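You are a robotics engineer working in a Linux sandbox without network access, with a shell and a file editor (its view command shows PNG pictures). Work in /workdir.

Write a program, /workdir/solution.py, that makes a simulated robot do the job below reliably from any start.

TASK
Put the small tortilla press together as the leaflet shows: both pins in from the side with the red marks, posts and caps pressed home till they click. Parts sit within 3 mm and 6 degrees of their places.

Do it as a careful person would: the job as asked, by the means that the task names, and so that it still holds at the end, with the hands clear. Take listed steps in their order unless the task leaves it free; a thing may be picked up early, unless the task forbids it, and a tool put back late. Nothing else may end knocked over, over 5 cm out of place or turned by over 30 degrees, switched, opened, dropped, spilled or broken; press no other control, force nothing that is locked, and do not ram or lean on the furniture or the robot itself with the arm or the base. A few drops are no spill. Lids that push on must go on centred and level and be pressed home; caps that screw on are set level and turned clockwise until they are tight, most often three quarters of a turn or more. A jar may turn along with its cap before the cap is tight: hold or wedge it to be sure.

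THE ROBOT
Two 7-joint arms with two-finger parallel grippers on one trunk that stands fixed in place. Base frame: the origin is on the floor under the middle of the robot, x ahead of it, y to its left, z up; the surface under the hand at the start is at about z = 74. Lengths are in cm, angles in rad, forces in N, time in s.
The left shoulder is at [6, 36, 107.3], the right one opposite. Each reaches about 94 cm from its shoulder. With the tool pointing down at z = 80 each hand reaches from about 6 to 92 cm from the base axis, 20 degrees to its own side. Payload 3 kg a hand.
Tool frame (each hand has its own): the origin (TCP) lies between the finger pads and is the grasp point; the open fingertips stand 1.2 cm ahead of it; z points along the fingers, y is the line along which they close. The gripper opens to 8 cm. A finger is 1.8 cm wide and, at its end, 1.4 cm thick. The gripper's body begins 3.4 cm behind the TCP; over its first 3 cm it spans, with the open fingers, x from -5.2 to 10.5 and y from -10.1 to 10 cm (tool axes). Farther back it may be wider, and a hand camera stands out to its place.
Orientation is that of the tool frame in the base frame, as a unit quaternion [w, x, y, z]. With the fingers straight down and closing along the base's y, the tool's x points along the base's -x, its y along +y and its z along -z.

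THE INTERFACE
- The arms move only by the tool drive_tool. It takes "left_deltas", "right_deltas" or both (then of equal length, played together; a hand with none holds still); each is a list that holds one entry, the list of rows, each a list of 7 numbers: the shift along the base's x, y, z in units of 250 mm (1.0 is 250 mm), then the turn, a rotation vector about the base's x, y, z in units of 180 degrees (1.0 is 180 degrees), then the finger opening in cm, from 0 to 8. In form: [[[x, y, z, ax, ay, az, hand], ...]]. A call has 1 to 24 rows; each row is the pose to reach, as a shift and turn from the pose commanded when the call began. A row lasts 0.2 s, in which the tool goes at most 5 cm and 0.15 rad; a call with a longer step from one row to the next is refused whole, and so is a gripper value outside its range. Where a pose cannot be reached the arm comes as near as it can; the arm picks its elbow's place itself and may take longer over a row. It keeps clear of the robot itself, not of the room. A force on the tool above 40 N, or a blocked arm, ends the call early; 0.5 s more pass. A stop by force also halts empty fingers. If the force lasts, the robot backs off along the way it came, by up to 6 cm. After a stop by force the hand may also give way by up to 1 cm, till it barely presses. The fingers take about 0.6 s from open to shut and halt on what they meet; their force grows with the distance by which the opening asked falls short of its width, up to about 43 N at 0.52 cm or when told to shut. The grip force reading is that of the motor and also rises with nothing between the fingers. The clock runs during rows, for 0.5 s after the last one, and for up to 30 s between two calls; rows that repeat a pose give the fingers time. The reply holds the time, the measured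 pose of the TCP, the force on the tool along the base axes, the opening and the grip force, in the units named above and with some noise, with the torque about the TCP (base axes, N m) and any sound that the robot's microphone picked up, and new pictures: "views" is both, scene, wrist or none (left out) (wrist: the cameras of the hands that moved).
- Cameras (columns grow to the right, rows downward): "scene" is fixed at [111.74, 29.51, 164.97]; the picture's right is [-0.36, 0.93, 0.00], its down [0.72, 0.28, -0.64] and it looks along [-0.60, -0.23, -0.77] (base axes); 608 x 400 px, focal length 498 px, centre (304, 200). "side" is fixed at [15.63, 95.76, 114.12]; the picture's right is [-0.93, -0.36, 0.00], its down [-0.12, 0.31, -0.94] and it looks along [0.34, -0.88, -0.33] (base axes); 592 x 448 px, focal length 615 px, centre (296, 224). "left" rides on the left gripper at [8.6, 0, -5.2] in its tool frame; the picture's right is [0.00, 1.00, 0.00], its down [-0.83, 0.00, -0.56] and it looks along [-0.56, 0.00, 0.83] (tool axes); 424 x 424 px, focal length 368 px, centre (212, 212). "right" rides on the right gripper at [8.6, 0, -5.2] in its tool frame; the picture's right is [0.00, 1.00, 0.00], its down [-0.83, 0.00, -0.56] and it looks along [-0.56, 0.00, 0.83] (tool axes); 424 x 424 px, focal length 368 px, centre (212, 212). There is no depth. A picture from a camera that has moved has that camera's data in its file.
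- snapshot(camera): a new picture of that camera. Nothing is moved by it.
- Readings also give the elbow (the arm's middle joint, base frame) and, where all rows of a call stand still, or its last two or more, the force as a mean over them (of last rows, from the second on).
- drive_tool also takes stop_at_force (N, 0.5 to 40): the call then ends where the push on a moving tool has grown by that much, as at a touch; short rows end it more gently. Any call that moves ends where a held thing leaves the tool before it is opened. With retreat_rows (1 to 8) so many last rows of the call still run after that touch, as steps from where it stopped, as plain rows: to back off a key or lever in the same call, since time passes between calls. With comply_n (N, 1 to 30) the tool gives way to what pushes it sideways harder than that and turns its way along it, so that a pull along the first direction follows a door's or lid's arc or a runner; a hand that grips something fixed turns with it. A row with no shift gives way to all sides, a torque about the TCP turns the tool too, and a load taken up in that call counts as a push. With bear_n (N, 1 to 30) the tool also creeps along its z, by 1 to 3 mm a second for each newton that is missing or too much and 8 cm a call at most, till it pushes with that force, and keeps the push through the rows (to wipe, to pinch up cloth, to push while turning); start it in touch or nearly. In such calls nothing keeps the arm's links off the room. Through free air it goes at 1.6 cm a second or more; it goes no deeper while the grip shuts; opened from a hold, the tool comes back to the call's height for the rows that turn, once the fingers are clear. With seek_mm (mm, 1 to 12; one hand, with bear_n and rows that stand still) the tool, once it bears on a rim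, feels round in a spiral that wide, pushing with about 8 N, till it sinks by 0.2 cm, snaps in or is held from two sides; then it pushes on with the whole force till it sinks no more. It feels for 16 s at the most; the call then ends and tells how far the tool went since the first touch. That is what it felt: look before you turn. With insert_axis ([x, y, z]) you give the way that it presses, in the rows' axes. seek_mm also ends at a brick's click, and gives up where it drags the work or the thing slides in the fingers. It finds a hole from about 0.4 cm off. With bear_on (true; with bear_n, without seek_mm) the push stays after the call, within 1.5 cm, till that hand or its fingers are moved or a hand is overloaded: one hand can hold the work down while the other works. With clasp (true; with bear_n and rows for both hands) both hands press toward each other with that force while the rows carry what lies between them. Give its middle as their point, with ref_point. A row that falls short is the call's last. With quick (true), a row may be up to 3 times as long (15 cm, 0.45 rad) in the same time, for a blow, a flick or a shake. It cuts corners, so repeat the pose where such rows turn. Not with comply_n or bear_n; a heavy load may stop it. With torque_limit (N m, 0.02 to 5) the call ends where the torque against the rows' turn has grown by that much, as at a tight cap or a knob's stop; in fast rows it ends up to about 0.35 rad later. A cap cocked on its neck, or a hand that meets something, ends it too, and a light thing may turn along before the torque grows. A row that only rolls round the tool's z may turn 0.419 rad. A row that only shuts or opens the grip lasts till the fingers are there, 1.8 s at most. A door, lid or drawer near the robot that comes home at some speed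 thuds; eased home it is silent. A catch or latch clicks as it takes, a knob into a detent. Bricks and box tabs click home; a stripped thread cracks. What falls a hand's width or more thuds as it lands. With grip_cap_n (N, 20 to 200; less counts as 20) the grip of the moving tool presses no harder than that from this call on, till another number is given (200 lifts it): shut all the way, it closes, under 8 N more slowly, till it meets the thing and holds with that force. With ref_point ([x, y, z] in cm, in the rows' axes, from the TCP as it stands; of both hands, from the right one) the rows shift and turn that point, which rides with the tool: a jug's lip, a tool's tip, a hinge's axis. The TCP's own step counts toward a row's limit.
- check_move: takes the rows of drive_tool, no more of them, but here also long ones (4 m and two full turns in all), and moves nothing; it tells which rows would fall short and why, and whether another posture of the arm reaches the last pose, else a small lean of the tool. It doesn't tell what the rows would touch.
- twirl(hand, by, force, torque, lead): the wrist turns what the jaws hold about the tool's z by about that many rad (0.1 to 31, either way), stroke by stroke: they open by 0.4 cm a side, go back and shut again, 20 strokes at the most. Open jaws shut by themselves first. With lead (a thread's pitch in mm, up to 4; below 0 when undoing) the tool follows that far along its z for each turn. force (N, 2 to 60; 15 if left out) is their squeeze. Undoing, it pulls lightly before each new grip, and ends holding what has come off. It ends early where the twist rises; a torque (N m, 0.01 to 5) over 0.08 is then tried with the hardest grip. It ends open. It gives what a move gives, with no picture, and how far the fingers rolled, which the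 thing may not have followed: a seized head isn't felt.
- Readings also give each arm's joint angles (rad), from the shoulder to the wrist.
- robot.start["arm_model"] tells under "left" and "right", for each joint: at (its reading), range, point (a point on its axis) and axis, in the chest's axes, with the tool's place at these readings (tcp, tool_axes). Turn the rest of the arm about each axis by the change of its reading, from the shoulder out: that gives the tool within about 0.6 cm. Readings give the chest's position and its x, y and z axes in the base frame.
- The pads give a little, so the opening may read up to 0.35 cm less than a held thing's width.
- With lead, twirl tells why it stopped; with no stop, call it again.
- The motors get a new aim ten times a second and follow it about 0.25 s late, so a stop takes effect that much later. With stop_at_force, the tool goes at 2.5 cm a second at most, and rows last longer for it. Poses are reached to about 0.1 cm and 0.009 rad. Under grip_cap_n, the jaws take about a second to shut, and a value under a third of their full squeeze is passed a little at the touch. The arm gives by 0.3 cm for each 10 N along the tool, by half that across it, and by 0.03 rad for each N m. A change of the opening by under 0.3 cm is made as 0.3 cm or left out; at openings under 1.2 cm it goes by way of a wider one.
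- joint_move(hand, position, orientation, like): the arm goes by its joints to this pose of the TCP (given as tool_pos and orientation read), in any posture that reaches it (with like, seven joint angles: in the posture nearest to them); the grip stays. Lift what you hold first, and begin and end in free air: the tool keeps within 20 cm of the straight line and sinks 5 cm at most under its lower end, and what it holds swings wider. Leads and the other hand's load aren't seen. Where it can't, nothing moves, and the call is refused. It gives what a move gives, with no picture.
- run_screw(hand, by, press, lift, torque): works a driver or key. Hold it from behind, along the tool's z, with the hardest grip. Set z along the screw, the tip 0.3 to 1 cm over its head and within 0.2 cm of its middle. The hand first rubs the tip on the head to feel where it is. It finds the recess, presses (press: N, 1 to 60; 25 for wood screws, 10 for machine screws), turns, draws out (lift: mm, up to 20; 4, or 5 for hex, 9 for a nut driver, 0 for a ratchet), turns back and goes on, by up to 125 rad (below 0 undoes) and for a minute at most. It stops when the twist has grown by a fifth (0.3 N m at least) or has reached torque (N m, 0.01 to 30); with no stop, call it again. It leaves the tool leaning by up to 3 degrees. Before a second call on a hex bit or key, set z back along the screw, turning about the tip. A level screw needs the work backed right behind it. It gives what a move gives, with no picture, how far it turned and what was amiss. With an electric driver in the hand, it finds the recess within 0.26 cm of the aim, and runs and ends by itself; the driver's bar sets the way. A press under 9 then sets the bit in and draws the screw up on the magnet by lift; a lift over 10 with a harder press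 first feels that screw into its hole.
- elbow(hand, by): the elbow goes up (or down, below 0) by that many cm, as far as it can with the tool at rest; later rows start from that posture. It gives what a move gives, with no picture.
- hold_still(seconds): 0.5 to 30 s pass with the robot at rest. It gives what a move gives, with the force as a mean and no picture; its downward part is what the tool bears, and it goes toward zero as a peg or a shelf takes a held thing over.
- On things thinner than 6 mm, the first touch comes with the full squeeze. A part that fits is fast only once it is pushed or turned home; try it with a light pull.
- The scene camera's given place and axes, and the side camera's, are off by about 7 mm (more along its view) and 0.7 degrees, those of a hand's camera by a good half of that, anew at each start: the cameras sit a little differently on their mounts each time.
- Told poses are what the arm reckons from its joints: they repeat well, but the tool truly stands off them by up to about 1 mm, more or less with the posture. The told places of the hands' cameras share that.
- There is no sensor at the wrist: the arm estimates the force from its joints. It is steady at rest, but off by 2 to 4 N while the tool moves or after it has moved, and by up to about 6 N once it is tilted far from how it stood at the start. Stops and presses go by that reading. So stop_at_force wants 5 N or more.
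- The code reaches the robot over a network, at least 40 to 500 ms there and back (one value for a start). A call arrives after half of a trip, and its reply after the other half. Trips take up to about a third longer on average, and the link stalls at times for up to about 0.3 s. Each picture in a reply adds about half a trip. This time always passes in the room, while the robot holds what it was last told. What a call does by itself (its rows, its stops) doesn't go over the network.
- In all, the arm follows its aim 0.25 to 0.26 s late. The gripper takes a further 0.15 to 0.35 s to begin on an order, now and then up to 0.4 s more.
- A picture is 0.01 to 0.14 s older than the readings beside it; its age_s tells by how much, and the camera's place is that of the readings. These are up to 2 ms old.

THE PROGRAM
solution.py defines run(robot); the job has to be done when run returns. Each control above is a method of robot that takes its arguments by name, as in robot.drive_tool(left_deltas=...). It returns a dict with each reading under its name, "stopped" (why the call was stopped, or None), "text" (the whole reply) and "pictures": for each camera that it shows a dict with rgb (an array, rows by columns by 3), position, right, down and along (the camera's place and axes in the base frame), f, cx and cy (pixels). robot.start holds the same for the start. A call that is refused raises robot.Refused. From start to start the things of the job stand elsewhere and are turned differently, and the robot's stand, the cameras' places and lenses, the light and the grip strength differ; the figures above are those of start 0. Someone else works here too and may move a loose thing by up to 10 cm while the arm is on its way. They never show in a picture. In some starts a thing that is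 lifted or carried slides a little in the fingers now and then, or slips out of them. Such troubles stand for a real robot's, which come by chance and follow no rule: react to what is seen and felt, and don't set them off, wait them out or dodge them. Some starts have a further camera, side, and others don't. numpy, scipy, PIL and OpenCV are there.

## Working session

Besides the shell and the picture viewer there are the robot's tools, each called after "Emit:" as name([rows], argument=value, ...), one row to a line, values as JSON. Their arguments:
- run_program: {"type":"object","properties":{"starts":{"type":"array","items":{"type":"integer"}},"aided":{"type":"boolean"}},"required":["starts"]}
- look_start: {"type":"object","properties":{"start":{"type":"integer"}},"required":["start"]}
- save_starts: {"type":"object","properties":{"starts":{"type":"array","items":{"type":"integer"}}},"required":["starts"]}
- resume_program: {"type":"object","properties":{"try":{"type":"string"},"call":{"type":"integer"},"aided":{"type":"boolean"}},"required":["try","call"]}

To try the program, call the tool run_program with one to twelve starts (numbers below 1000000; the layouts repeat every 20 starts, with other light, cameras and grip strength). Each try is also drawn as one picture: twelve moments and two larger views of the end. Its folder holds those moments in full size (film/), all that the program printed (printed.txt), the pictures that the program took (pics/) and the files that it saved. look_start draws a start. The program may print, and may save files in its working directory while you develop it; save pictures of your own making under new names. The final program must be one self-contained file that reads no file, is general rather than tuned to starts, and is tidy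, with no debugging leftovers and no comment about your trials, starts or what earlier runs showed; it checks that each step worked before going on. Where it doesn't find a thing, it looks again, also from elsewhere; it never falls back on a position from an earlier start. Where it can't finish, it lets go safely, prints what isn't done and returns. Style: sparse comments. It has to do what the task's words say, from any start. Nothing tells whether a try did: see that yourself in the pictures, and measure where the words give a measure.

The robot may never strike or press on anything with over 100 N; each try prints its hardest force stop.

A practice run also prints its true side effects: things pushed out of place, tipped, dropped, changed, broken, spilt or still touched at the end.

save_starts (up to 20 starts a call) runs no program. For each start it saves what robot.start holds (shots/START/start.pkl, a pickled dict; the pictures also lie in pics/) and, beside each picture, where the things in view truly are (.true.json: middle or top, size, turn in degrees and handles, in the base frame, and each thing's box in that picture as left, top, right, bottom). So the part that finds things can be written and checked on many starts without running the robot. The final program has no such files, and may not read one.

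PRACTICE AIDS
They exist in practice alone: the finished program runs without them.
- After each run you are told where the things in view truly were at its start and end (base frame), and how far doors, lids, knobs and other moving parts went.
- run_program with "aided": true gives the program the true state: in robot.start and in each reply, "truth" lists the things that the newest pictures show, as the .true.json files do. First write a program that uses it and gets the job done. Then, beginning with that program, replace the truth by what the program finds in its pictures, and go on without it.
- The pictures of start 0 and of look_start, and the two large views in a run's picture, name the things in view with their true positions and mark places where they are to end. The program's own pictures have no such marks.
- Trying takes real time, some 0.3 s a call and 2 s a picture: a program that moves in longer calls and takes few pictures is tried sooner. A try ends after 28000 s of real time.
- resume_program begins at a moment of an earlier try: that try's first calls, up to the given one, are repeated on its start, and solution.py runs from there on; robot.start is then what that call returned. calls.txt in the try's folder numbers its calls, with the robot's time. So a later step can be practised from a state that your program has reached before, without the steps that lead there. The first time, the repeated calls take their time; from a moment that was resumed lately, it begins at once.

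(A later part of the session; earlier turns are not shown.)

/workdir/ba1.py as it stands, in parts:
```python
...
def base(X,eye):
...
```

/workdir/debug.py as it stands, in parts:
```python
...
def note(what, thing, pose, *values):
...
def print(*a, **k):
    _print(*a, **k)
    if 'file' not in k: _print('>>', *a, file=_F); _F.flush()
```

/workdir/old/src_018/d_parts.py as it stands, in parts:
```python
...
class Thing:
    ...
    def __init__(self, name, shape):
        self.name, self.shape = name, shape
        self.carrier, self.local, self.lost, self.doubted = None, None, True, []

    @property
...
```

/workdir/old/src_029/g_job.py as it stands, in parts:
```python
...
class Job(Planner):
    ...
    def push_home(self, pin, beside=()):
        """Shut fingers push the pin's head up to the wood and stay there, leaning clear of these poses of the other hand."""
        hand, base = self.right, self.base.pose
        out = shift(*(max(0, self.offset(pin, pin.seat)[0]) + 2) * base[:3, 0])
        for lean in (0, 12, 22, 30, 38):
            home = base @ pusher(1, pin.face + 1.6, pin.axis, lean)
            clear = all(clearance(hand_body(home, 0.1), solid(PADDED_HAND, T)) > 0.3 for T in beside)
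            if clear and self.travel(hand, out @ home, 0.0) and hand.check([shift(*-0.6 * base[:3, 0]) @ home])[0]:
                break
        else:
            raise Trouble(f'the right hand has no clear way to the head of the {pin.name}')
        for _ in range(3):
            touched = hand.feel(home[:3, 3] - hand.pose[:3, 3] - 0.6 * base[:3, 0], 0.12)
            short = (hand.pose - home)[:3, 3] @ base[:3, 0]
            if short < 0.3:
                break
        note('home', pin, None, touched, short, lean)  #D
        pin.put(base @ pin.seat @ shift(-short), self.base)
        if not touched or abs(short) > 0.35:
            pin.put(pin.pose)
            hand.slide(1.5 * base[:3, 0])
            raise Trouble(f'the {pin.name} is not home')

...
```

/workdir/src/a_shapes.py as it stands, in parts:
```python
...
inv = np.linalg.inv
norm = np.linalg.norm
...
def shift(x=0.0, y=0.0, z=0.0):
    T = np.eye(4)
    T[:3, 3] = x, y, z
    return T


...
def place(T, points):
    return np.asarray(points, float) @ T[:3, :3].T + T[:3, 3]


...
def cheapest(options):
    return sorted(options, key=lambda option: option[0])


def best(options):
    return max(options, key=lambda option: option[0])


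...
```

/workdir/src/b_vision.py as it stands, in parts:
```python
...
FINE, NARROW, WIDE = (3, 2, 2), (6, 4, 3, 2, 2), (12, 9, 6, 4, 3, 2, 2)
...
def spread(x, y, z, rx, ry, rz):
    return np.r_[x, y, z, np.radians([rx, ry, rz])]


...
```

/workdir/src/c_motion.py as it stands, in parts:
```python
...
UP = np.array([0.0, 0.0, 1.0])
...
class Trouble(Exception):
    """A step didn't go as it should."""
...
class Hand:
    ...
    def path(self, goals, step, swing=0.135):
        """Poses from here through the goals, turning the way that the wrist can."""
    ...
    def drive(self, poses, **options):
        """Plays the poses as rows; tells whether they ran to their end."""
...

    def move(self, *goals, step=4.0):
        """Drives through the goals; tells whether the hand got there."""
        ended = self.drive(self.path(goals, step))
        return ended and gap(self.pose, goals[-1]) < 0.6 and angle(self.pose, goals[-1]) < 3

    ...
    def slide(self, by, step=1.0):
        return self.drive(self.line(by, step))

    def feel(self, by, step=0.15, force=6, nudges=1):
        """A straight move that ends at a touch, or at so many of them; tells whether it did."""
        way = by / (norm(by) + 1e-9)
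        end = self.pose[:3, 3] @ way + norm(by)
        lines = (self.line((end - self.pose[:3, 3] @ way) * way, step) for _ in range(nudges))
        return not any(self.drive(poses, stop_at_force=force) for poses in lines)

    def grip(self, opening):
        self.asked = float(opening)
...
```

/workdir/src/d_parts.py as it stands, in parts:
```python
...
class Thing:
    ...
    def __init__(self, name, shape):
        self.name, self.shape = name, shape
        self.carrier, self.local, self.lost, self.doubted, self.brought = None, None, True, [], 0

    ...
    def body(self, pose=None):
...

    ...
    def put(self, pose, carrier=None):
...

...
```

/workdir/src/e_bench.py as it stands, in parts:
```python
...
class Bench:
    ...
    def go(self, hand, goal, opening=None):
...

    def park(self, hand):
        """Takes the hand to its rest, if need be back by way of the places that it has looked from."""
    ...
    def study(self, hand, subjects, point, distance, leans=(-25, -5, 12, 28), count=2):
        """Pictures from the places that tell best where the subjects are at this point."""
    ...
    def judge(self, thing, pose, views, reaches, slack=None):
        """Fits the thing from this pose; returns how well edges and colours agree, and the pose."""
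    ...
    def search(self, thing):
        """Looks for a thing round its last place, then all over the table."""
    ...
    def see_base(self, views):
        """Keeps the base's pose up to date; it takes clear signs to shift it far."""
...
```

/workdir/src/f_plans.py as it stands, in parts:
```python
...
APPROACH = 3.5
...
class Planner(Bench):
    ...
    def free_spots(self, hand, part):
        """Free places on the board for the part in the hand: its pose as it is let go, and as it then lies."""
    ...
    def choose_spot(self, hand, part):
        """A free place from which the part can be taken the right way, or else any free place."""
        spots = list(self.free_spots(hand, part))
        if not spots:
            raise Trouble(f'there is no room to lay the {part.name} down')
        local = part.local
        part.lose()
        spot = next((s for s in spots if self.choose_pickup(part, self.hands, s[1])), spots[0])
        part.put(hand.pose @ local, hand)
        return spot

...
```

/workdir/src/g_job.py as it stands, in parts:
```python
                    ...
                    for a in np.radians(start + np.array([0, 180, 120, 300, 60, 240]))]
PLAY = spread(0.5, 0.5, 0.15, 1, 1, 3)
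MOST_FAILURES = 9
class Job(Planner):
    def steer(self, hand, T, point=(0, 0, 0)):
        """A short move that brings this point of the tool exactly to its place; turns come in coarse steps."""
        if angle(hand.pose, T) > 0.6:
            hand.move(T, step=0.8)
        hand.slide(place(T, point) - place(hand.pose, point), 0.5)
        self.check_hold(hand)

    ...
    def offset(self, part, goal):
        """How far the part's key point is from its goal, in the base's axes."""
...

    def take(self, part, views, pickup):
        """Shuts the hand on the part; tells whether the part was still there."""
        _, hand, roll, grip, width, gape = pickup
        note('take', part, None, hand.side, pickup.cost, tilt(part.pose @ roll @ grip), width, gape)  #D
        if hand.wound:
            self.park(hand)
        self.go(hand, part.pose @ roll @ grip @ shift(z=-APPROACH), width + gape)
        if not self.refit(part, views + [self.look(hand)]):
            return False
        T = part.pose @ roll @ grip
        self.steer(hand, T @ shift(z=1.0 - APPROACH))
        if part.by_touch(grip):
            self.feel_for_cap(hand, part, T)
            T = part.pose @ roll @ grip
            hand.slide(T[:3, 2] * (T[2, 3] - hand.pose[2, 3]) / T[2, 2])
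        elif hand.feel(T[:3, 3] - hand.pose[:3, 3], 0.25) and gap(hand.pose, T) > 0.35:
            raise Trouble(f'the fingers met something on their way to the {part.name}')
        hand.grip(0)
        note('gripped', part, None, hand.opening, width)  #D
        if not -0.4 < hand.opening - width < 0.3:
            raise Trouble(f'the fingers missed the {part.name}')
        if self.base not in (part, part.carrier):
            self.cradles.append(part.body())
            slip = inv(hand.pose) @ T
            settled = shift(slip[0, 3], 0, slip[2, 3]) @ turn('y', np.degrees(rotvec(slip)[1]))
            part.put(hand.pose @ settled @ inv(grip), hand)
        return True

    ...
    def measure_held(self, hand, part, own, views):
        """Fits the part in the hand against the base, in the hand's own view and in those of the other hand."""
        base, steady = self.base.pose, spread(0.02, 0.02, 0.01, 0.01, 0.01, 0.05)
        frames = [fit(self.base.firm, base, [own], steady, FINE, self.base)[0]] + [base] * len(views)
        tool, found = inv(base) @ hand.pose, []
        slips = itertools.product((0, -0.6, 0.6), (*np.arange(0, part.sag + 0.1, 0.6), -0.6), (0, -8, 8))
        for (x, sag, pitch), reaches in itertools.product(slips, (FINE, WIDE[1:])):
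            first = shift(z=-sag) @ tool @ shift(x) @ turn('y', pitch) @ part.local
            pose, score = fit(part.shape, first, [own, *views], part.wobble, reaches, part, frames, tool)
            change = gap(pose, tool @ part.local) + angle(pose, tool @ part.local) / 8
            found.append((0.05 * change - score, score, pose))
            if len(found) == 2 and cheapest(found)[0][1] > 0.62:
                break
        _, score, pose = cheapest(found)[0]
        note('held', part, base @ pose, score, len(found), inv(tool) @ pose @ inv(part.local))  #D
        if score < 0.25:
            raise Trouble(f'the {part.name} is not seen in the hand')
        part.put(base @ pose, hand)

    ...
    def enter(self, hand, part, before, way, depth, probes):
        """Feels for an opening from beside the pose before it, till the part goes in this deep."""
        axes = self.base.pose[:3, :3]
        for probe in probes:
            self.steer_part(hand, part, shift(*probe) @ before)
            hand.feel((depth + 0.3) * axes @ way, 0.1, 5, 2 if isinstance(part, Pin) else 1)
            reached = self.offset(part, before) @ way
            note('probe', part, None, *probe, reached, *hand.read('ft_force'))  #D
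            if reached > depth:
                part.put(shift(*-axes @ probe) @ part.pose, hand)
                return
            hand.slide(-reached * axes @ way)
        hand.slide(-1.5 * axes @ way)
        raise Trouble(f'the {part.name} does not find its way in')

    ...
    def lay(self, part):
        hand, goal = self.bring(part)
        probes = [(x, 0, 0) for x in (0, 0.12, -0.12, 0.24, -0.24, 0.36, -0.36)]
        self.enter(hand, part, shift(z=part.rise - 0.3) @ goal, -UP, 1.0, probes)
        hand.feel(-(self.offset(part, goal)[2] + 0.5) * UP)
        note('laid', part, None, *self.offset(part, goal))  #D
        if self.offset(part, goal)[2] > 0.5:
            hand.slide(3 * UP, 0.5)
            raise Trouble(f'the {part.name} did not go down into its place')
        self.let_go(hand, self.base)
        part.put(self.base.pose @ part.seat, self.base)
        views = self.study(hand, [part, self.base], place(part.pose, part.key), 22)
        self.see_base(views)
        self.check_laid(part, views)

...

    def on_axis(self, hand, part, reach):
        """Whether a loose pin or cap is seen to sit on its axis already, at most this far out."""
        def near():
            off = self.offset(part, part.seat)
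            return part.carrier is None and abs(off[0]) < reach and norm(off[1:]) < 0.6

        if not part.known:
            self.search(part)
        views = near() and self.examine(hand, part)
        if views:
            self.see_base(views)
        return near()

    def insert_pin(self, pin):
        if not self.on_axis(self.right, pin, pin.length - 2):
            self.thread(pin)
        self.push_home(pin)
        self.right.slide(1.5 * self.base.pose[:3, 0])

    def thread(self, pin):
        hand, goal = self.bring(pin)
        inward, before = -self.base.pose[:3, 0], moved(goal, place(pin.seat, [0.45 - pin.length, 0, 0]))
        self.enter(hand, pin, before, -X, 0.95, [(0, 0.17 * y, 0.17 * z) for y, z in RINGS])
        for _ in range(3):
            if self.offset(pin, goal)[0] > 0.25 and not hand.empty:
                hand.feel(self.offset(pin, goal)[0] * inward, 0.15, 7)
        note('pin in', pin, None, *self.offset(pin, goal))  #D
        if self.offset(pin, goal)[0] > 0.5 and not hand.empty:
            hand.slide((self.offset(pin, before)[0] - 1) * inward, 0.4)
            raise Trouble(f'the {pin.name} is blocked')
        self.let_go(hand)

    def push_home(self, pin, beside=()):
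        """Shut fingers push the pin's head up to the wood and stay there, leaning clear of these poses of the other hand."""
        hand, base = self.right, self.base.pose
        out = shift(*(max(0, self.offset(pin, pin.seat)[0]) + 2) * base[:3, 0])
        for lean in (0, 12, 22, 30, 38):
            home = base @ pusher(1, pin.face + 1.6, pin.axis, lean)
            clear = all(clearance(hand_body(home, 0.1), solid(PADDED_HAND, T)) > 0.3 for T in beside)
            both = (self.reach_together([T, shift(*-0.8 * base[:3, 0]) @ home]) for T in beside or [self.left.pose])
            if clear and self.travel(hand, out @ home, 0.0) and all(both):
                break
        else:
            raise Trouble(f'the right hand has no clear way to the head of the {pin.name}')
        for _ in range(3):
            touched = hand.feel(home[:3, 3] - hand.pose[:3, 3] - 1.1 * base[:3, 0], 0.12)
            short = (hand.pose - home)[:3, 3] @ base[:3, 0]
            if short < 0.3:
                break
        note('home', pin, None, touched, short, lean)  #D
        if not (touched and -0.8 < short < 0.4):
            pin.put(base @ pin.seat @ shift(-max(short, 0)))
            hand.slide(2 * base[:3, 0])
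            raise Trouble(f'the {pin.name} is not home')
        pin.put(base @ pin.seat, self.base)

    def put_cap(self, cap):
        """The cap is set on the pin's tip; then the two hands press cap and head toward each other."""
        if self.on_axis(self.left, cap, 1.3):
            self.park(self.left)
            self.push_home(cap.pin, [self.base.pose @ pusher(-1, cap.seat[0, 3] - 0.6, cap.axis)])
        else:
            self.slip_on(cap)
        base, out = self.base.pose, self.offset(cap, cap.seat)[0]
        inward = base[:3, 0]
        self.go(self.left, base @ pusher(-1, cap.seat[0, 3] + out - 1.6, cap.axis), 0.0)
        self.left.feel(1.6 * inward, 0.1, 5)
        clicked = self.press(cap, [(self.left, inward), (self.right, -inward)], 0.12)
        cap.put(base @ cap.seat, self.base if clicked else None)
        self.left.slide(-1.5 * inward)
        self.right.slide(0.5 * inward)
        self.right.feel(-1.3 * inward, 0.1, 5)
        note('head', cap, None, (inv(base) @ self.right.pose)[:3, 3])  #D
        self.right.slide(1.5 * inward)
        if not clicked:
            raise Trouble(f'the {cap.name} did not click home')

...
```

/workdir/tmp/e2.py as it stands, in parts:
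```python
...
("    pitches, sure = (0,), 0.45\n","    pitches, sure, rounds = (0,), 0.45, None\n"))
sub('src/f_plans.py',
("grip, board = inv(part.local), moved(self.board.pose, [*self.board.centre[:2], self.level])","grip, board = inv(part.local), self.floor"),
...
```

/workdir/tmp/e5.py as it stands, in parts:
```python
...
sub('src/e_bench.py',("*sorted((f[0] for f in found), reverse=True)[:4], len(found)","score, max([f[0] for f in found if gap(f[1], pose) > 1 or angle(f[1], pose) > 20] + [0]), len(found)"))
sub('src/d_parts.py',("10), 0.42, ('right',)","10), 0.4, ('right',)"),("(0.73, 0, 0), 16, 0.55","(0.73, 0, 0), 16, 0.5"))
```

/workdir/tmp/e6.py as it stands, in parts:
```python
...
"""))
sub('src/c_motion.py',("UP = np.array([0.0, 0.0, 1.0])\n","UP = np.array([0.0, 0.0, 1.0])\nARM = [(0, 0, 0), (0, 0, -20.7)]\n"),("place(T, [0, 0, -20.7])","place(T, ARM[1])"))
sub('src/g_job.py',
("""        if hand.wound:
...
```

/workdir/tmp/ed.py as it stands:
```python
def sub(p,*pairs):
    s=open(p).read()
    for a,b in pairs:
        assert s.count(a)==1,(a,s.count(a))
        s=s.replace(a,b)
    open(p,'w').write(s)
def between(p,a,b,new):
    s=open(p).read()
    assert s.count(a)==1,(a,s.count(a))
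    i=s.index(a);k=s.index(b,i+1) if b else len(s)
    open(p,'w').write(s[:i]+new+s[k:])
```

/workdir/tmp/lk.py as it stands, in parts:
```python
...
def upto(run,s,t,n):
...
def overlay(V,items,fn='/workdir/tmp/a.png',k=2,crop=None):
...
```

```bash
cd /workdir && python3 - <<'E'
import sys; sys.path.insert(0,'tmp')
from ed import *
sub('src/c_motion.py',('''    def move(self, *goals, step=4.0):''','''    def move(self, *goals, step=4.0, **options):'''),("self.drive(self.path(goals, step))","self.drive(self.path(goals, step), **options)"))
sub('src/d_parts.py',("self.carrier, self.local, self.lost, self.doubted, self.brought = None, None, True, [], 0",
 "self.carrier, self.local, self.lost, self.doubted = None, None, True, []\n        self.taken_from, self.brought, self.misses = None, 0, 0"))
sub('src/f_plans.py',('''        """A free place from which the part can be taken the right way, or else any free place."""
        spots = list(self.free_spots(hand, part))
        if not spots:
            raise Trouble(f'there is no room to lay the {part.name} down')
''','''        """A free place from which the part can be taken the right way, or any free place, or where it came from."""
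        spots = list(self.free_spots(hand, part)) or [(part.taken_from, part.taken_from)]
'''))
sub('src/g_job.py',('''            hand.move(T, step=0.8)
        hand.slide(place(T, point) - place(hand.pose, point), 0.5)''','''            hand.move(T, step=0.5, stop_at_force=14)
        hand.feel(place(T, point) - place(hand.pose, point), 0.4, 14)'''),
('''            self.park(hand)
        self.go(hand, part.pose @ roll @ grip @ shift(z=-APPROACH), width + gape)''','''            self.park(hand)
        hand.grip(width + gape)
        self.go(hand, part.pose @ roll @ grip @ shift(z=-APPROACH))'''),
('''            self.cradles.append(part.body())
''','''            self.cradles.append(part.body())
            part.taken_from = part.pose
'''),
('''            found.append((0.05 * change - score, score, pose))
            if len(found) == 2 and cheapest(found)[0][1] > 0.62:
                break
''','''            found.append((0.05 * min(change, 1.2) - score, score, pose))
'''),
('''            hand.slide(-reached * axes @ way)
''','''            if reached < -0.4:
                break
            hand.slide(-reached * axes @ way)
'''),
('''        probes = [(x, 0, 0) for x in (0, 0.12, -0.12, 0.24, -0.24, 0.36, -0.36)]
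''','''        # A part that lands on a rim may tip in the fingers unfelt, so each such miss shifts the first probe.
        first = (0, 0.12, -0.12)[part.misses % 3]
        probes = [(first + x, 0, 0) for x in (0, 0.12, -0.12, 0.24, -0.24, 0.36, -0.36)]
'''),
('''            hand.slide(3 * UP, 0.5)
''','''            part.misses += 1
            hand.slide(3 * UP, 0.5)
'''))
between('src/g_job.py','    def on_axis','    def thread','''    def on_axis(self, hand, part, reach):
        """Whether a loose pin or cap is seen to sit on its axis already, at most this far out."""
        def near():
            off = self.offset(part, part.seat)
            return part.carrier is None and abs(off[0]) < reach and norm(off[1:]) < 0.8

        if not part.known:
            self.search(part)
        if not near():
            return False
        self.park(hand.other)
        views = self.study(hand, [part, self.base], part.pose[:3, 3], 20)
        self.see_base(views)
        places = [self.base.pose @ part.seat @ shift(-out) for out in np.arange(0, reach, 0.3)]
        score, pose = best(self.judge(part, T, views, FINE, SNUG) for T in places)
        note('on axis', part, pose, score)  #D
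        if score > 0.5 * part.sure:
            part.put(pose)
        else:
            self.search(part)
        return near()

    def insert_pin(self, pin):
        if not self.on_axis(self.right, pin, pin.length - 2):
            self.thread(pin)
        if not self.push_home(pin):
            self.leave_pin(pin, 0)
        self.right.slide(1.5 * self.base.pose[:3, 0])

    def leave_pin(self, pin, out):
        pin.put(self.base.pose @ pin.seat @ shift(-out))
        self.right.slide(2 * self.base.pose[:3, 0])
        raise Trouble(f'the {pin.name} is not felt to be home')

''')
sub('src/g_job.py',("PLAY = spread(0.5, 0.5, 0.15, 1, 1, 3)","PLAY, SNUG = spread(0.5, 0.5, 0.15, 1, 1, 3), spread(0.1, 0.1, 0.05, 0.3, 0.3, 0.3)"),
('''        """Shut fingers push the pin's head up to the wood and stay there, leaning clear of these poses of the other hand."""''',
'''        """Shut fingers push the pin's head up to the wood and stay there, leaning clear of these poses of the
        other hand. Tells whether they met the head just where it belongs."""'''),
("shift(*-0.8 * base[:3, 0])","shift(*-0.6 * base[:3, 0])"),("- 1.1 * base[:3, 0], 0.12)","- 0.65 * base[:3, 0], 0.1, 5)"))
between('src/g_job.py',"        if not (touched and -0.8","    def put_cap",'''        if short > 0.4:
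            self.leave_pin(pin, short)
        pin.put(base @ pin.seat, self.base)
        return touched and short > -0.4

''')
E
./build.sh; cd tmp; cat > t14.py <<'E'
from lk import *
for run,s,t,k in ((34,39,800,1),(34,39,993,1),(30,28,862,0),(30,28,1006,0)):
    j,V,Ls=upto(run,s,t,2);p=j.pins[k];print([L['reply']['time'] for L in Ls])
    p.put(j.base.pose@p.seat);j.see_base(V)
    R=[j.judge(p,j.base.pose@p.seat@shift(-o),V,FINE,SNUG) for o in np.arange(0,p.length-2,.3)]
    print(np.round([r[0] for r in R],2),j.offset(p,p.seat),(inv(j.base.pose@p.seat)@best(R)[1])[:3,3])
    if t==800: overlay(V,[(p,best(R)[1])],k=2,crop=(p.centre,280))
j,V,Ls=upto(34,32,155,3);p=j.posts[0];j.see_base(V[1:]);j.measure_held(j.right,p,V[0],V[1:])
E
python3 t14.py
```

```text
1956 solution.py
[746.7, 798.7]
799s see base @[40.45 10.81 77.98] -88 0.41 0.41 0.01  ERR [ 0.15 -0.49  0.08] tilt 0
[0.02 0.02 0.05 0.07 0.07 0.03 0.05 0.07 0.07 0.11 0.09 0.09 0.1  0.07 0.07 0.09 0.08 0.07 0.09 0.09 0.09] [-0.01  0.    0.  ] [-2.69 -0.02  0.03]
[968.9, 988.4]
988s see base @[40.27 11.27 77.96] -91 0.23 0.65 0.44  ERR [-0.03 -0.03  0.06] tilt 0
[0.62 0.55 0.22 0.15 0.17 0.14 0.03 0.   0.01 0.01 0.01 0.01 0.01 0.02 0.01 0.01 0.01 0.01 0.01 0.01 0.01] [0.83 0.01 0.02] [ 0.01 -0.08 -0.03]
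[800.5, 856.2]
856s see base @[50.58 14.89 78.04] -90 0.47 0.62 0.22  ERR [-0.02 -0.01  0.14] tilt 0
[0.33 0.5  0.2  0.15 0.12 0.09 0.04 0.02 0.02 0.02 0.03 0.03 0.02 0.02 0.02 0.03 0.02 0.01 0.01 0.01 0.01 0.01 0.01 0.01 0.01 0.01 0.01 0.01 0.03 0.02 0.02 0.01 0.01 0.01] [0.25 0.09 0.03] [-0.2  -0.04  0.01]
[1000.0, 1005.9]
1006s see base @[50.59 14.87 78.05] -89 0.29 0.70 0.26  ERR [-0.01 -0.13  0.15] tilt 0
[0.67 0.18 0.09 0.06 0.17 0.09 0.06 0.03 0.02 0.03 0.02 0.03 0.03 0.03 0.03 0.03 0.03 0.01 0.01 0.02 0.01 0.02 0.02 0.02 0.02 0.02 0.02 0.02 0.02 0.02 0.01 0.02 0.02 0.02] [0.35 0.09 0.03] [-0.02 -0.03  0.01]
152s see base @[42.65 13.   77.96] -90 0.78 0.79 0.01  ERR [ 0.05 -0.    0.06] tilt 0
152s held first post @[33.68 10.7  83.46] -90 0.76 108 [0.16 -0.00 1.89 | -0.7 6.2 -0.0]  ERR [-0.03 -0.    0.1 ] tilt 6
```

```bash
cd /workdir && ls && cat build.sh && wc -l src/*.py solution.py
```

```text
__pycache__
ba1.py
ba2.py
ba3.py
ba4.py
build.sh
debug.py
dev_exp.py
devlib.py
exp1.py
exp10.py
exp2.py
exp3.py
exp4.py
exp5.py
exp6.py
exp7.py
exp8.py
exp9.py
explib.py
geo.py
lg.sh
lg2.sh
mk.sh
old
pics
resume.py
runs
sheet.py
shots
show.py
solution.py
src
start0
tmp
#!/bin/bash
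# build.sh [final]
if [ "$1" = final ]; then cat src/*.py | grep -v '#D$' > solution.py; else cat src/*.py debug.py > solution.py; fi
python3 -m py_compile solution.py && wc -l solution.py
   292 src/a_shapes.py
   286 src/b_vision.py
   151 src/c_motion.py
   233 src/d_parts.py
   337 src/e_bench.py
   149 src/f_plans.py
   460 src/g_job.py
  1956 solution.py
  3864 total
```

```bash
cd /workdir && cat src/g_job.py
```

```text
# ---------------------------------------------------------------- the job

X = np.array([1.0, 0.0, 0.0])
# Where to feel for an opening: a point, and three rings round it.
RINGS = [(0, 0)] + [(r * np.cos(a), r * np.sin(a)) for r, start in ((1, 90), (1.73, 0), (2.1, 90))
                    for a in np.radians(start + np.array([0, 180, 120, 300, 60, 240]))]
PLAY, SNUG = spread(0.5, 0.5, 0.15, 1, 1, 3), spread(0.1, 0.1, 0.05, 0.3, 0.3, 0.3)
MOST_FAILURES = 9


class Job(Planner):
    def steer(self, hand, T, point=(0, 0, 0)):
        """A short move that brings this point of the tool exactly to its place; turns come in coarse steps."""
        if angle(hand.pose, T) > 0.6:
            hand.move(T, step=0.5, stop_at_force=14)
        hand.feel(place(T, point) - place(hand.pose, point), 0.4, 14)
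        self.check_hold(hand)

    def steer_part(self, hand, part, goal):
        self.steer(hand, self.base.pose @ goal @ inv(part.local), place(part.local, part.key))

    def offset(self, part, goal):
        """How far the part's key point is from its goal, in the base's axes."""
        return place(inv(self.base.pose) @ part.pose, part.key) - place(goal, part.key)

    def take(self, part, views, pickup):
        """Shuts the hand on the part; tells whether the part was still there."""
        _, hand, roll, grip, width, gape = pickup
        note('take', part, None, hand.side, pickup.cost, tilt(part.pose @ roll @ grip), width, gape)  #D
        if hand.wound:
            self.park(hand)
        hand.grip(width + gape)
        self.go(hand, part.pose @ roll @ grip @ shift(z=-APPROACH))
        if not self.refit(part, views + [self.look(hand)]):
            return False
        T = part.pose @ roll @ grip
        self.steer(hand, T @ shift(z=1.0 - APPROACH))
        if part.by_touch(grip):
            self.feel_for_cap(hand, part, T)
            T = part.pose @ roll @ grip
            hand.slide(T[:3, 2] * (T[2, 3] - hand.pose[2, 3]) / T[2, 2])
        elif hand.feel(T[:3, 3] - hand.pose[:3, 3], 0.25) and gap(hand.pose, T) > 0.35:
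            raise Trouble(f'the fingers met something on their way to the {part.name}')
        hand.grip(0)
        note('gripped', part, None, hand.opening, width)  #D
        if not -0.4 < hand.opening - width < 0.3:
            raise Trouble(f'the fingers missed the {part.name}')
        if self.base not in (part, part.carrier):
            self.cradles.append(part.body())
            part.taken_from = part.pose
            slip = inv(hand.pose) @ T
            settled = shift(slip[0, 3], 0, slip[2, 3]) @ turn('y', np.degrees(rotvec(slip)[1]))
            part.put(hand.pose @ settled @ inv(grip), hand)
        return True

    def feel_for_cap(self, hand, cap, T):
        """The fingertips find the walls of the cap's cradle, or else the board: that gives the cap's height."""
        touched = hand.feel(T[:3, 3] - hand.pose[:3, 3] + 1.4 * T[:3, 2], 0.1, 5)
        height = lowest(solid(finger_boxes(hand.opening), hand.pose))
        below = cap.pose[2, 3] - height
        note('cap touch', cap, None, touched, height - self.level, below)  #D
        if not touched or below < -0.25:
            raise Trouble(f'the fingers did not get beside the {cap.name}')
        cap.put(moved(cap.pose, [*cap.pose[:2, 3], height + (0.2 if below < 0.55 else 0.88)]))

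    def let_go(self, hand, carrier=None, gape=1.0):
        part = self.held(hand)
        if part:
            part.put(part.pose, carrier)
        hand.grip(min(8.0, hand.opening + gape))
        hand.slide(-APPROACH * hand.pose[:3, 2])

    def set_down(self, hand):
        part = self.held(hand)
        with contextlib.suppress(Trouble):
            self.park(hand.other)
        release, rest = self.choose_spot(hand, part)
        note('set down', part, rest, release, tilt(release @ inv(part.local)))  #D
        self.go(hand, shift(z=3) @ release @ inv(part.local))
        hand.feel(-3 * UP, 0.2)
        self.let_go(hand)
        part.put(part.tidy(rest))

    def fetch(self, part):
        """Gets the part into a hand that can bring it to its place, if need be by laying it down anew."""
        pickup = None
        for _ in range(7):
            if part.carrier in self.hands:
                if self.deliveries(part.carrier, part, inv(part.local), part.carrier.opening):
                    return part.carrier
                self.set_down(part.carrier)
                pickup = None
            if not part.known:
                self.search(part)
            pickup = self.choose_pickup(part, self.hands) or pickup
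            hand = pickup.hand if pickup else self.nearest_hand(part.centre)
            views = self.examine(hand, part)
            if views:
                choices = itertools.product((False, True), (hand, hand.other))
                pickup = next(filter(None, (self.choose_pickup(part, [h], spare=s) for s, h in choices)), None)
                if not pickup:
                    self.make_room(part)
                elif pickup.hand is hand and self.take(part, views, pickup):
                    self.lift(hand)
        raise Trouble(f'the {part.name} could not be picked up')

    def lift(self, hand):
        hand.slide(3 * UP, 0.75)
        self.check_hold(hand)

    def make_room(self, part):
        """Lays a loose part that is in the fingers' way elsewhere."""
        for other in self.neighbours(part):
            pickup = self.choose_pickup(other, self.hands, spare=True)
            views = pickup and self.examine(pickup.hand, other)
            if pickup:
                pickup = views and self.choose_pickup(other, [pickup.hand], spare=True)
                if pickup and self.take(other, views, pickup):
                    self.lift(pickup.hand)
                    self.set_down(pickup.hand)
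                return
        raise Trouble(f'there is no way to take the {part.name}')

    def measure_held(self, hand, part, own, views):
        """Fits the part in the hand against the base, in the hand's own view and in those of the other hand."""
        base, steady = self.base.pose, spread(0.02, 0.02, 0.01, 0.01, 0.01, 0.05)
        frames = [fit(self.base.firm, base, [own], steady, FINE, self.base)[0]] + [base] * len(views)
        tool, found = inv(base) @ hand.pose, []
        slips = itertools.product((0, -0.6, 0.6), (*np.arange(0, part.sag + 0.1, 0.6), -0.6), (0, -8, 8))
        for (x, sag, pitch), reaches in itertools.product(slips, (FINE, WIDE[1:])):
            first = shift(z=-sag) @ tool @ shift(x) @ turn('y', pitch) @ part.local
            pose, score = fit(part.shape, first, [own, *views], part.wobble, reaches, part, frames, tool)
            change = gap(pose, tool @ part.local) + angle(pose, tool @ part.local) / 8
            found.append((0.05 * min(change, 1.2) - score, score, pose))
        _, score, pose = cheapest(found)[0]
        note('held', part, base @ pose, score, len(found), inv(tool) @ pose @ inv(part.local))  #D
        if score < 0.25:
            raise Trouble(f'the {part.name} is not seen in the hand')
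        part.put(base @ pose, hand)

    def bring(self, part):
        """Holds the part before its place and measures how it stands there; returns the hand and the goal."""
        hand = self.fetch(part)
        self.park(hand.other)
        _, first, hover = self.deliveries(hand, part, inv(part.local), hand.opening)[0]
        self.go(hand, self.base.pose @ hover @ inv(part.local))
        own = self.look(hand)
        views = self.study(hand.other, [part, self.base], place(part.pose, part.key), 19)
        self.park(hand.other)
        self.check_hold(hand)
        self.see_base(views)
        if isinstance(part, Pin):
            self.check_laid(part.through, views)
        self.measure_held(hand, part, own, views)
        part.brought = len(self.log)
        for _, goal, _ in self.deliveries(hand, part, inv(part.local), hand.opening):
            if gap(goal, first) < 3.5 and angle(goal, first) < 60:
                note('goal', part, None, goal)  #D
                return hand, goal
        raise Trouble(f'the {part.name} cannot be brought to its place as it is held')

    def enter(self, hand, part, before, way, depth, probes):
        """Feels for an opening from beside the pose before it, till the part goes in this deep."""
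        axes = self.base.pose[:3, :3]
        for probe in probes:
            self.steer_part(hand, part, shift(*probe) @ before)
            hand.feel((depth + 0.3) * axes @ way, 0.1, 5, 2 if isinstance(part, Pin) else 1)
            reached = self.offset(part, before) @ way
            note('probe', part, None, *probe, reached, *hand.read('ft_force'))  #D
            if reached > depth:
                part.put(shift(*-axes @ probe) @ part.pose, hand)
                return
            if reached < -0.4:
                break
            hand.slide(-reached * axes @ way)
        hand.slide(-1.5 * axes @ way)
        raise Trouble(f'the {part.name} does not find its way in')

    def clicked(self, part):
        lines = [line for reply in self.log[part.brought:] for line in reply['text'].splitlines()]
        return any(line.startswith('heard') and ('snap' in line or 'click' in line) for line in lines)

    def press(self, part, pushes, step):
        """Each hand pushes its way in small steps till the part clicks, and eases off; tells whether it clicked."""
        force = 0
        for _ in range(int(3.2 / step)):
            if self.clicked(part) or force > 32:
                break
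            rows = {}
            for hand, way in pushes:
                poses = hand.line(step * way, 0.07)
                rows.update(hand.rows(poses + poses[-1:] * 2, hand.pose))
            self.log.append(self.robot.drive_tool(**rows))
            force = max(-hand.read('ft_force') @ way for hand, way in pushes)
            if self.log[-1]['stopped']:
                break
        note('press', part, None, self.clicked(part), force, _)  #D
        for hand, way in pushes:
            hand.slide(-0.02 * max(force, 0) * way)
        return self.clicked(part)

    def seat_post(self, post):
        hand, goal = self.bring(post)
        before = shift(z=SOCKET_TOP - SOCKET_FLOOR + 0.3) @ goal
        self.enter(hand, post, before, -UP, 0.9, [(0.1 * x, 0.1 * y, 0) for x, y in RINGS])
        hand.feel(-(self.offset(post, goal)[2] + 0.1) * UP, force=8)
        note('post down', post, None, *self.offset(post, goal))  #D
        down = self.offset(post, goal)[2] < 0.6 or self.clicked(post)
        if not (down and self.press(post, [(hand, -UP)], 0.2)):
            hand.feel(3 * UP, 0.3, 10)
            raise Trouble(f'the {post.name} did not click home')
        self.let_go(hand, self.base, 0.8)
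        post.put(self.base.pose @ goal, self.base)

    def place_base(self):
        """Slides and turns the base where it stands awkwardly and a better place can be had."""
        for _ in range(3):
            drag = self.choose_drag(sorted(self.hands, key=lambda h: h.strain(shift(*self.base.centre) @ DOWN)))
            if not drag:
                return
            hand = drag[0].hand
            self.empty_hands()
            views = self.examine(hand, self.base)
            drag = views and self.choose_drag([hand])
            if drag and self.take(self.base, views, drag[0]):
                grip, way = inv(self.base.pose) @ hand.pose, drag[1]
                hand.move(*(B @ grip for B in way[1:]), step=1.0)
                now = hand.pose @ inv(grip)
                self.base.put(shift(*now[:2, 3], way[0][2, 3]) @ turn('z', heading(now[:3, 0])))
                self.let_go(hand)
                self.examine(hand, self.base)

    def lay(self, part):
        hand, goal = self.bring(part)
        # A part that lands on a rim may tip in the fingers unfelt, so each such miss shifts the first probe.
        first = (0, 0.12, -0.12)[part.misses % 3]
        probes = [(first + x, 0, 0) for x in (0, 0.12, -0.12, 0.24, -0.24, 0.36, -0.36)]
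        self.enter(hand, part, shift(z=part.rise - 0.3) @ goal, -UP, 1.0, probes)
        hand.feel(-(self.offset(part, goal)[2] + 0.5) * UP)
        note('laid', part, None, *self.offset(part, goal))  #D
        if self.offset(part, goal)[2] > 0.5:
            part.misses += 1
            hand.slide(3 * UP, 0.5)
            raise Trouble(f'the {part.name} did not go down into its place')
        self.let_go(hand, self.base)
        part.put(self.base.pose @ part.seat, self.base)
        views = self.study(hand, [part, self.base], place(part.pose, part.key), 22)
        self.see_base(views)
        self.check_laid(part, views)

    def check_laid(self, part, views):
        """The lid or the lever has to lie with its hole in line; else it counts as loose again."""
        if not self.refit(part, views, PLAY):
            part.lose()
            raise Trouble(f'the {part.name} is not on the press')
        off = self.offset(part, part.seat)
        note('checked', part, None, *off, angle(part.local, part.seat))  #D
        if abs(off[1]) > 0.2 or abs(off[2]) > 0.3 or angle(part.local, part.seat) > 3:
            part.put(part.pose)
            raise Trouble(f'the hole of the {part.name} is out of line')

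    def on_axis(self, hand, part, reach):
        """Whether a loose pin or cap is seen to sit on its axis already, at most this far out."""
        def near():
            off = self.offset(part, part.seat)
            return part.carrier is None and abs(off[0]) < reach and norm(off[1:]) < 0.8

        if not part.known:
            self.search(part)
        if not near():
            return False
        self.park(hand.other)
        views = self.study(hand, [part, self.base], part.pose[:3, 3], 20)
        self.see_base(views)
        places = [self.base.pose @ part.seat @ shift(-out) for out in np.arange(0, reach, 0.3)]
        score, pose = best(self.judge(part, T, views, FINE, SNUG) for T in places)
        note('on axis', part, pose, score)  #D
        if score > 0.5 * part.sure:
            part.put(pose)
        else:
            self.search(part)
        return near()

    def insert_pin(self, pin):
        if not self.on_axis(self.right, pin, pin.length - 2):
            self.thread(pin)
        if not self.push_home(pin):
            self.leave_pin(pin, 0)
        self.right.slide(1.5 * self.base.pose[:3, 0])

    def leave_pin(self, pin, out):
        pin.put(self.base.pose @ pin.seat @ shift(-out))
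        self.right.slide(2 * self.base.pose[:3, 0])
        raise Trouble(f'the {pin.name} is not felt to be home')

    def thread(self, pin):
        hand, goal = self.bring(pin)
        inward, before = -self.base.pose[:3, 0], moved(goal, place(pin.seat, [0.45 - pin.length, 0, 0]))
        self.enter(hand, pin, before, -X, 0.95, [(0, 0.17 * y, 0.17 * z) for y, z in RINGS])
        for _ in range(3):
            if self.offset(pin, goal)[0] > 0.25 and not hand.empty:
                hand.feel(self.offset(pin, goal)[0] * inward, 0.15, 7)
        note('pin in', pin, None, *self.offset(pin, goal))  #D
        if self.offset(pin, goal)[0] > 0.5 and not hand.empty:
            hand.slide((self.offset(pin, before)[0] - 1) * inward, 0.4)
            raise Trouble(f'the {pin.name} is blocked')
        self.let_go(hand)

    def push_home(self, pin, beside=()):
        """Shut fingers push the pin's head up to the wood and stay there, leaning clear of these poses of the
        other hand. Tells whether they met the head just where it belongs."""
        hand, base = self.right, self.base.pose
        out = shift(*(max(0, self.offset(pin, pin.seat)[0]) + 2) * base[:3, 0])
        for lean in (0, 12, 22, 30, 38):
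            home = base @ pusher(1, pin.face + 1.6, pin.axis, lean)
            clear = all(clearance(hand_body(home, 0.1), solid(PADDED_HAND, T)) > 0.3 for T in beside)
            both = (self.reach_together([T, shift(*-0.6 * base[:3, 0]) @ home]) for T in beside or [self.left.pose])
            if clear and self.travel(hand, out @ home, 0.0) and all(both):
                break
        else:
            raise Trouble(f'the right hand has no clear way to the head of the {pin.name}')
        for _ in range(3):
            touched = hand.feel(home[:3, 3] - hand.pose[:3, 3] - 0.65 * base[:3, 0], 0.1, 5)
            short = (hand.pose - home)[:3, 3] @ base[:3, 0]
            if short < 0.3:
                break
        note('home', pin, None, touched, short, lean)  #D
        if short > 0.4:
            self.leave_pin(pin, short)
        pin.put(base @ pin.seat, self.base)
        return touched and short > -0.4

    def put_cap(self, cap):
        """The cap is set on the pin's tip; then the two hands press cap and head toward each other."""
        if self.on_axis(self.left, cap, 1.3):
            self.park(self.left)
            self.push_home(cap.pin, [self.base.pose @ pusher(-1, cap.seat[0, 3] - 0.6, cap.axis)])
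        else:
            self.slip_on(cap)
        base, out = self.base.pose, self.offset(cap, cap.seat)[0]
        inward = base[:3, 0]
        self.go(self.left, base @ pusher(-1, cap.seat[0, 3] + out - 1.6, cap.axis), 0.0)
        self.left.feel(1.6 * inward, 0.1, 5)
        clicked = self.press(cap, [(self.left, inward), (self.right, -inward)], 0.12)
        cap.put(base @ cap.seat, self.base if clicked else None)
        self.left.slide(-1.5 * inward)
        self.right.slide(0.5 * inward)
        self.right.feel(-1.3 * inward, 0.1, 5)
        note('head', cap, None, (inv(base) @ self.right.pose)[:3, 3])  #D
        self.right.slide(1.5 * inward)
        if not clicked:
            raise Trouble(f'the {cap.name} did not click home')

    def slip_on(self, cap):
        hand, goal = self.bring(cap)
        base = self.base.pose
        inward, before = base[:3, 0], moved(goal, place(cap.seat, [-1.4, 0, 0]))
        self.push_home(cap.pin, [base @ goal @ inv(cap.local), base @ pusher(-1, cap.seat[0, 3] - 0.6, cap.axis)])
        backing = self.right.pose
        for y, z in 0.15 * np.array(RINGS):
            self.steer_part(hand, cap, shift(0, y, z) @ before)
            hand.feel(1.45 * inward, 0.07, 5, 2)
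            on = self.offset(cap, before)[0] - (self.right.pose - backing)[:3, 3] @ inward - 0.4
            note('cap on', cap, None, y, z, on)  #D
            if on > 0.5:
                self.let_go(hand, None, 0.6)
                return
            hand.slide(-(self.offset(cap, before)[0] + 0.1) * inward)
            if gap(self.right.pose, backing) > 0.2:
                self.steer(self.right, backing)
        self.right.slide(1.5 * inward)
        raise Trouble(f'the {cap.name} does not go onto its pin')

    def straighten(self, part):
        """Pinned, the lid and the lever still have play: one that lies to a side is moved to the middle."""
        hand = self.nearest_hand(part.centre)
        self.park(hand.other)
        for _ in range(3):
            views = self.study(hand, [part, self.base], part.centre, 26)
            self.see_base(views)
            if not self.refit(part, views, PLAY):
                continue
            aside, pickup = place(part.local, part.middle)[0], next(self.pickups(part, part.pose, [hand]), None)
            note('aside', part, None, aside)  #D
            if abs(aside) < 0.15:
                return
            straight = shift(0, *part.local[1:3, 3]) @ turn('z', -heading(part.local[:3, 0])) @ moved(part.local, 0)
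            change = self.base.pose @ straight @ inv(part.pose)
            if pickup and self.take(part, views, pickup):
                self.steer(hand, change @ hand.pose)
                self.let_go(hand)
                part.put(self.base.pose @ part.seat, self.base)
        raise Trouble(f'the {part.name} is not seen to lie straight')

    def mount(self, part):
        if not self.surveyed:
            self.survey()
        if not self.base.known:
            self.search(self.base)
        if part not in (*self.posts, self.lever):
            self.place_base()
        {Post: self.seat_post, Pin: self.insert_pin, Cap: self.put_cap}.get(type(part), self.lay)(part)

    def empty_hands(self, keep=None):
        for hand in self.hands:
            if self.held(hand) not in (None, keep):
                self.set_down(hand)

    def back_off(self):
        """Empty hands go to their rests; a load stays low over the table."""
        for hand in self.hands:
            if not self.held(hand):
                if hand.asked == 0 and not hand.empty:
                    hand.grip(min(8.0, hand.opening + 1))
                if not self.travel(hand, raised(hand.pose, self.level + 14)):
                    hand.feel(3 * UP, 0.4, 10)
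        for hand in sorted(self.hands, key=lambda h: gap(h.pose, h.rest)):
            if not self.held(hand):
                self.park(hand)

    def attempt(self, *actions):
        """Runs the actions till one goes wrong; tells whether none did."""
        try:
            for action in actions:
                action()
        except (Trouble, self.robot.Refused) as trouble:
            print(f'Trouble: {trouble}.')
            return False
        return True

    @property
    def missing(self):
        return [part for part in self.parts if part.carrier is not self.base]

    def assemble(self):
        failures = collections.Counter()
        while self.missing and max(failures.values(), default=0) < MOST_FAILURES:
            part = self.missing[0]
            self.whim, regrip = 0.3 * failures[part], failures[part] % 3 == 2
            if not self.attempt(lambda: self.empty_hands(None if regrip else part), lambda: self.mount(part)):
                failures[part] += 1
                self.attempt(self.back_off)
        for part in () if self.missing else (self.lid, self.lever):
            if not self.attempt(lambda: self.straighten(part)):
                self.attempt(self.back_off)

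    def clear_away(self):
        for _ in range(3):
            if all([self.attempt(action) for action in (self.back_off, self.empty_hands, self.back_off)]):
                return


def run(robot):
    job = Job(robot)
    DEBUG(job)  #D
    job.assemble()
    job.clear_away()
    print('Not done: ' + ', '.join(part.name for part in job.missing) + '.' if job.missing else 'The press is together.')
```

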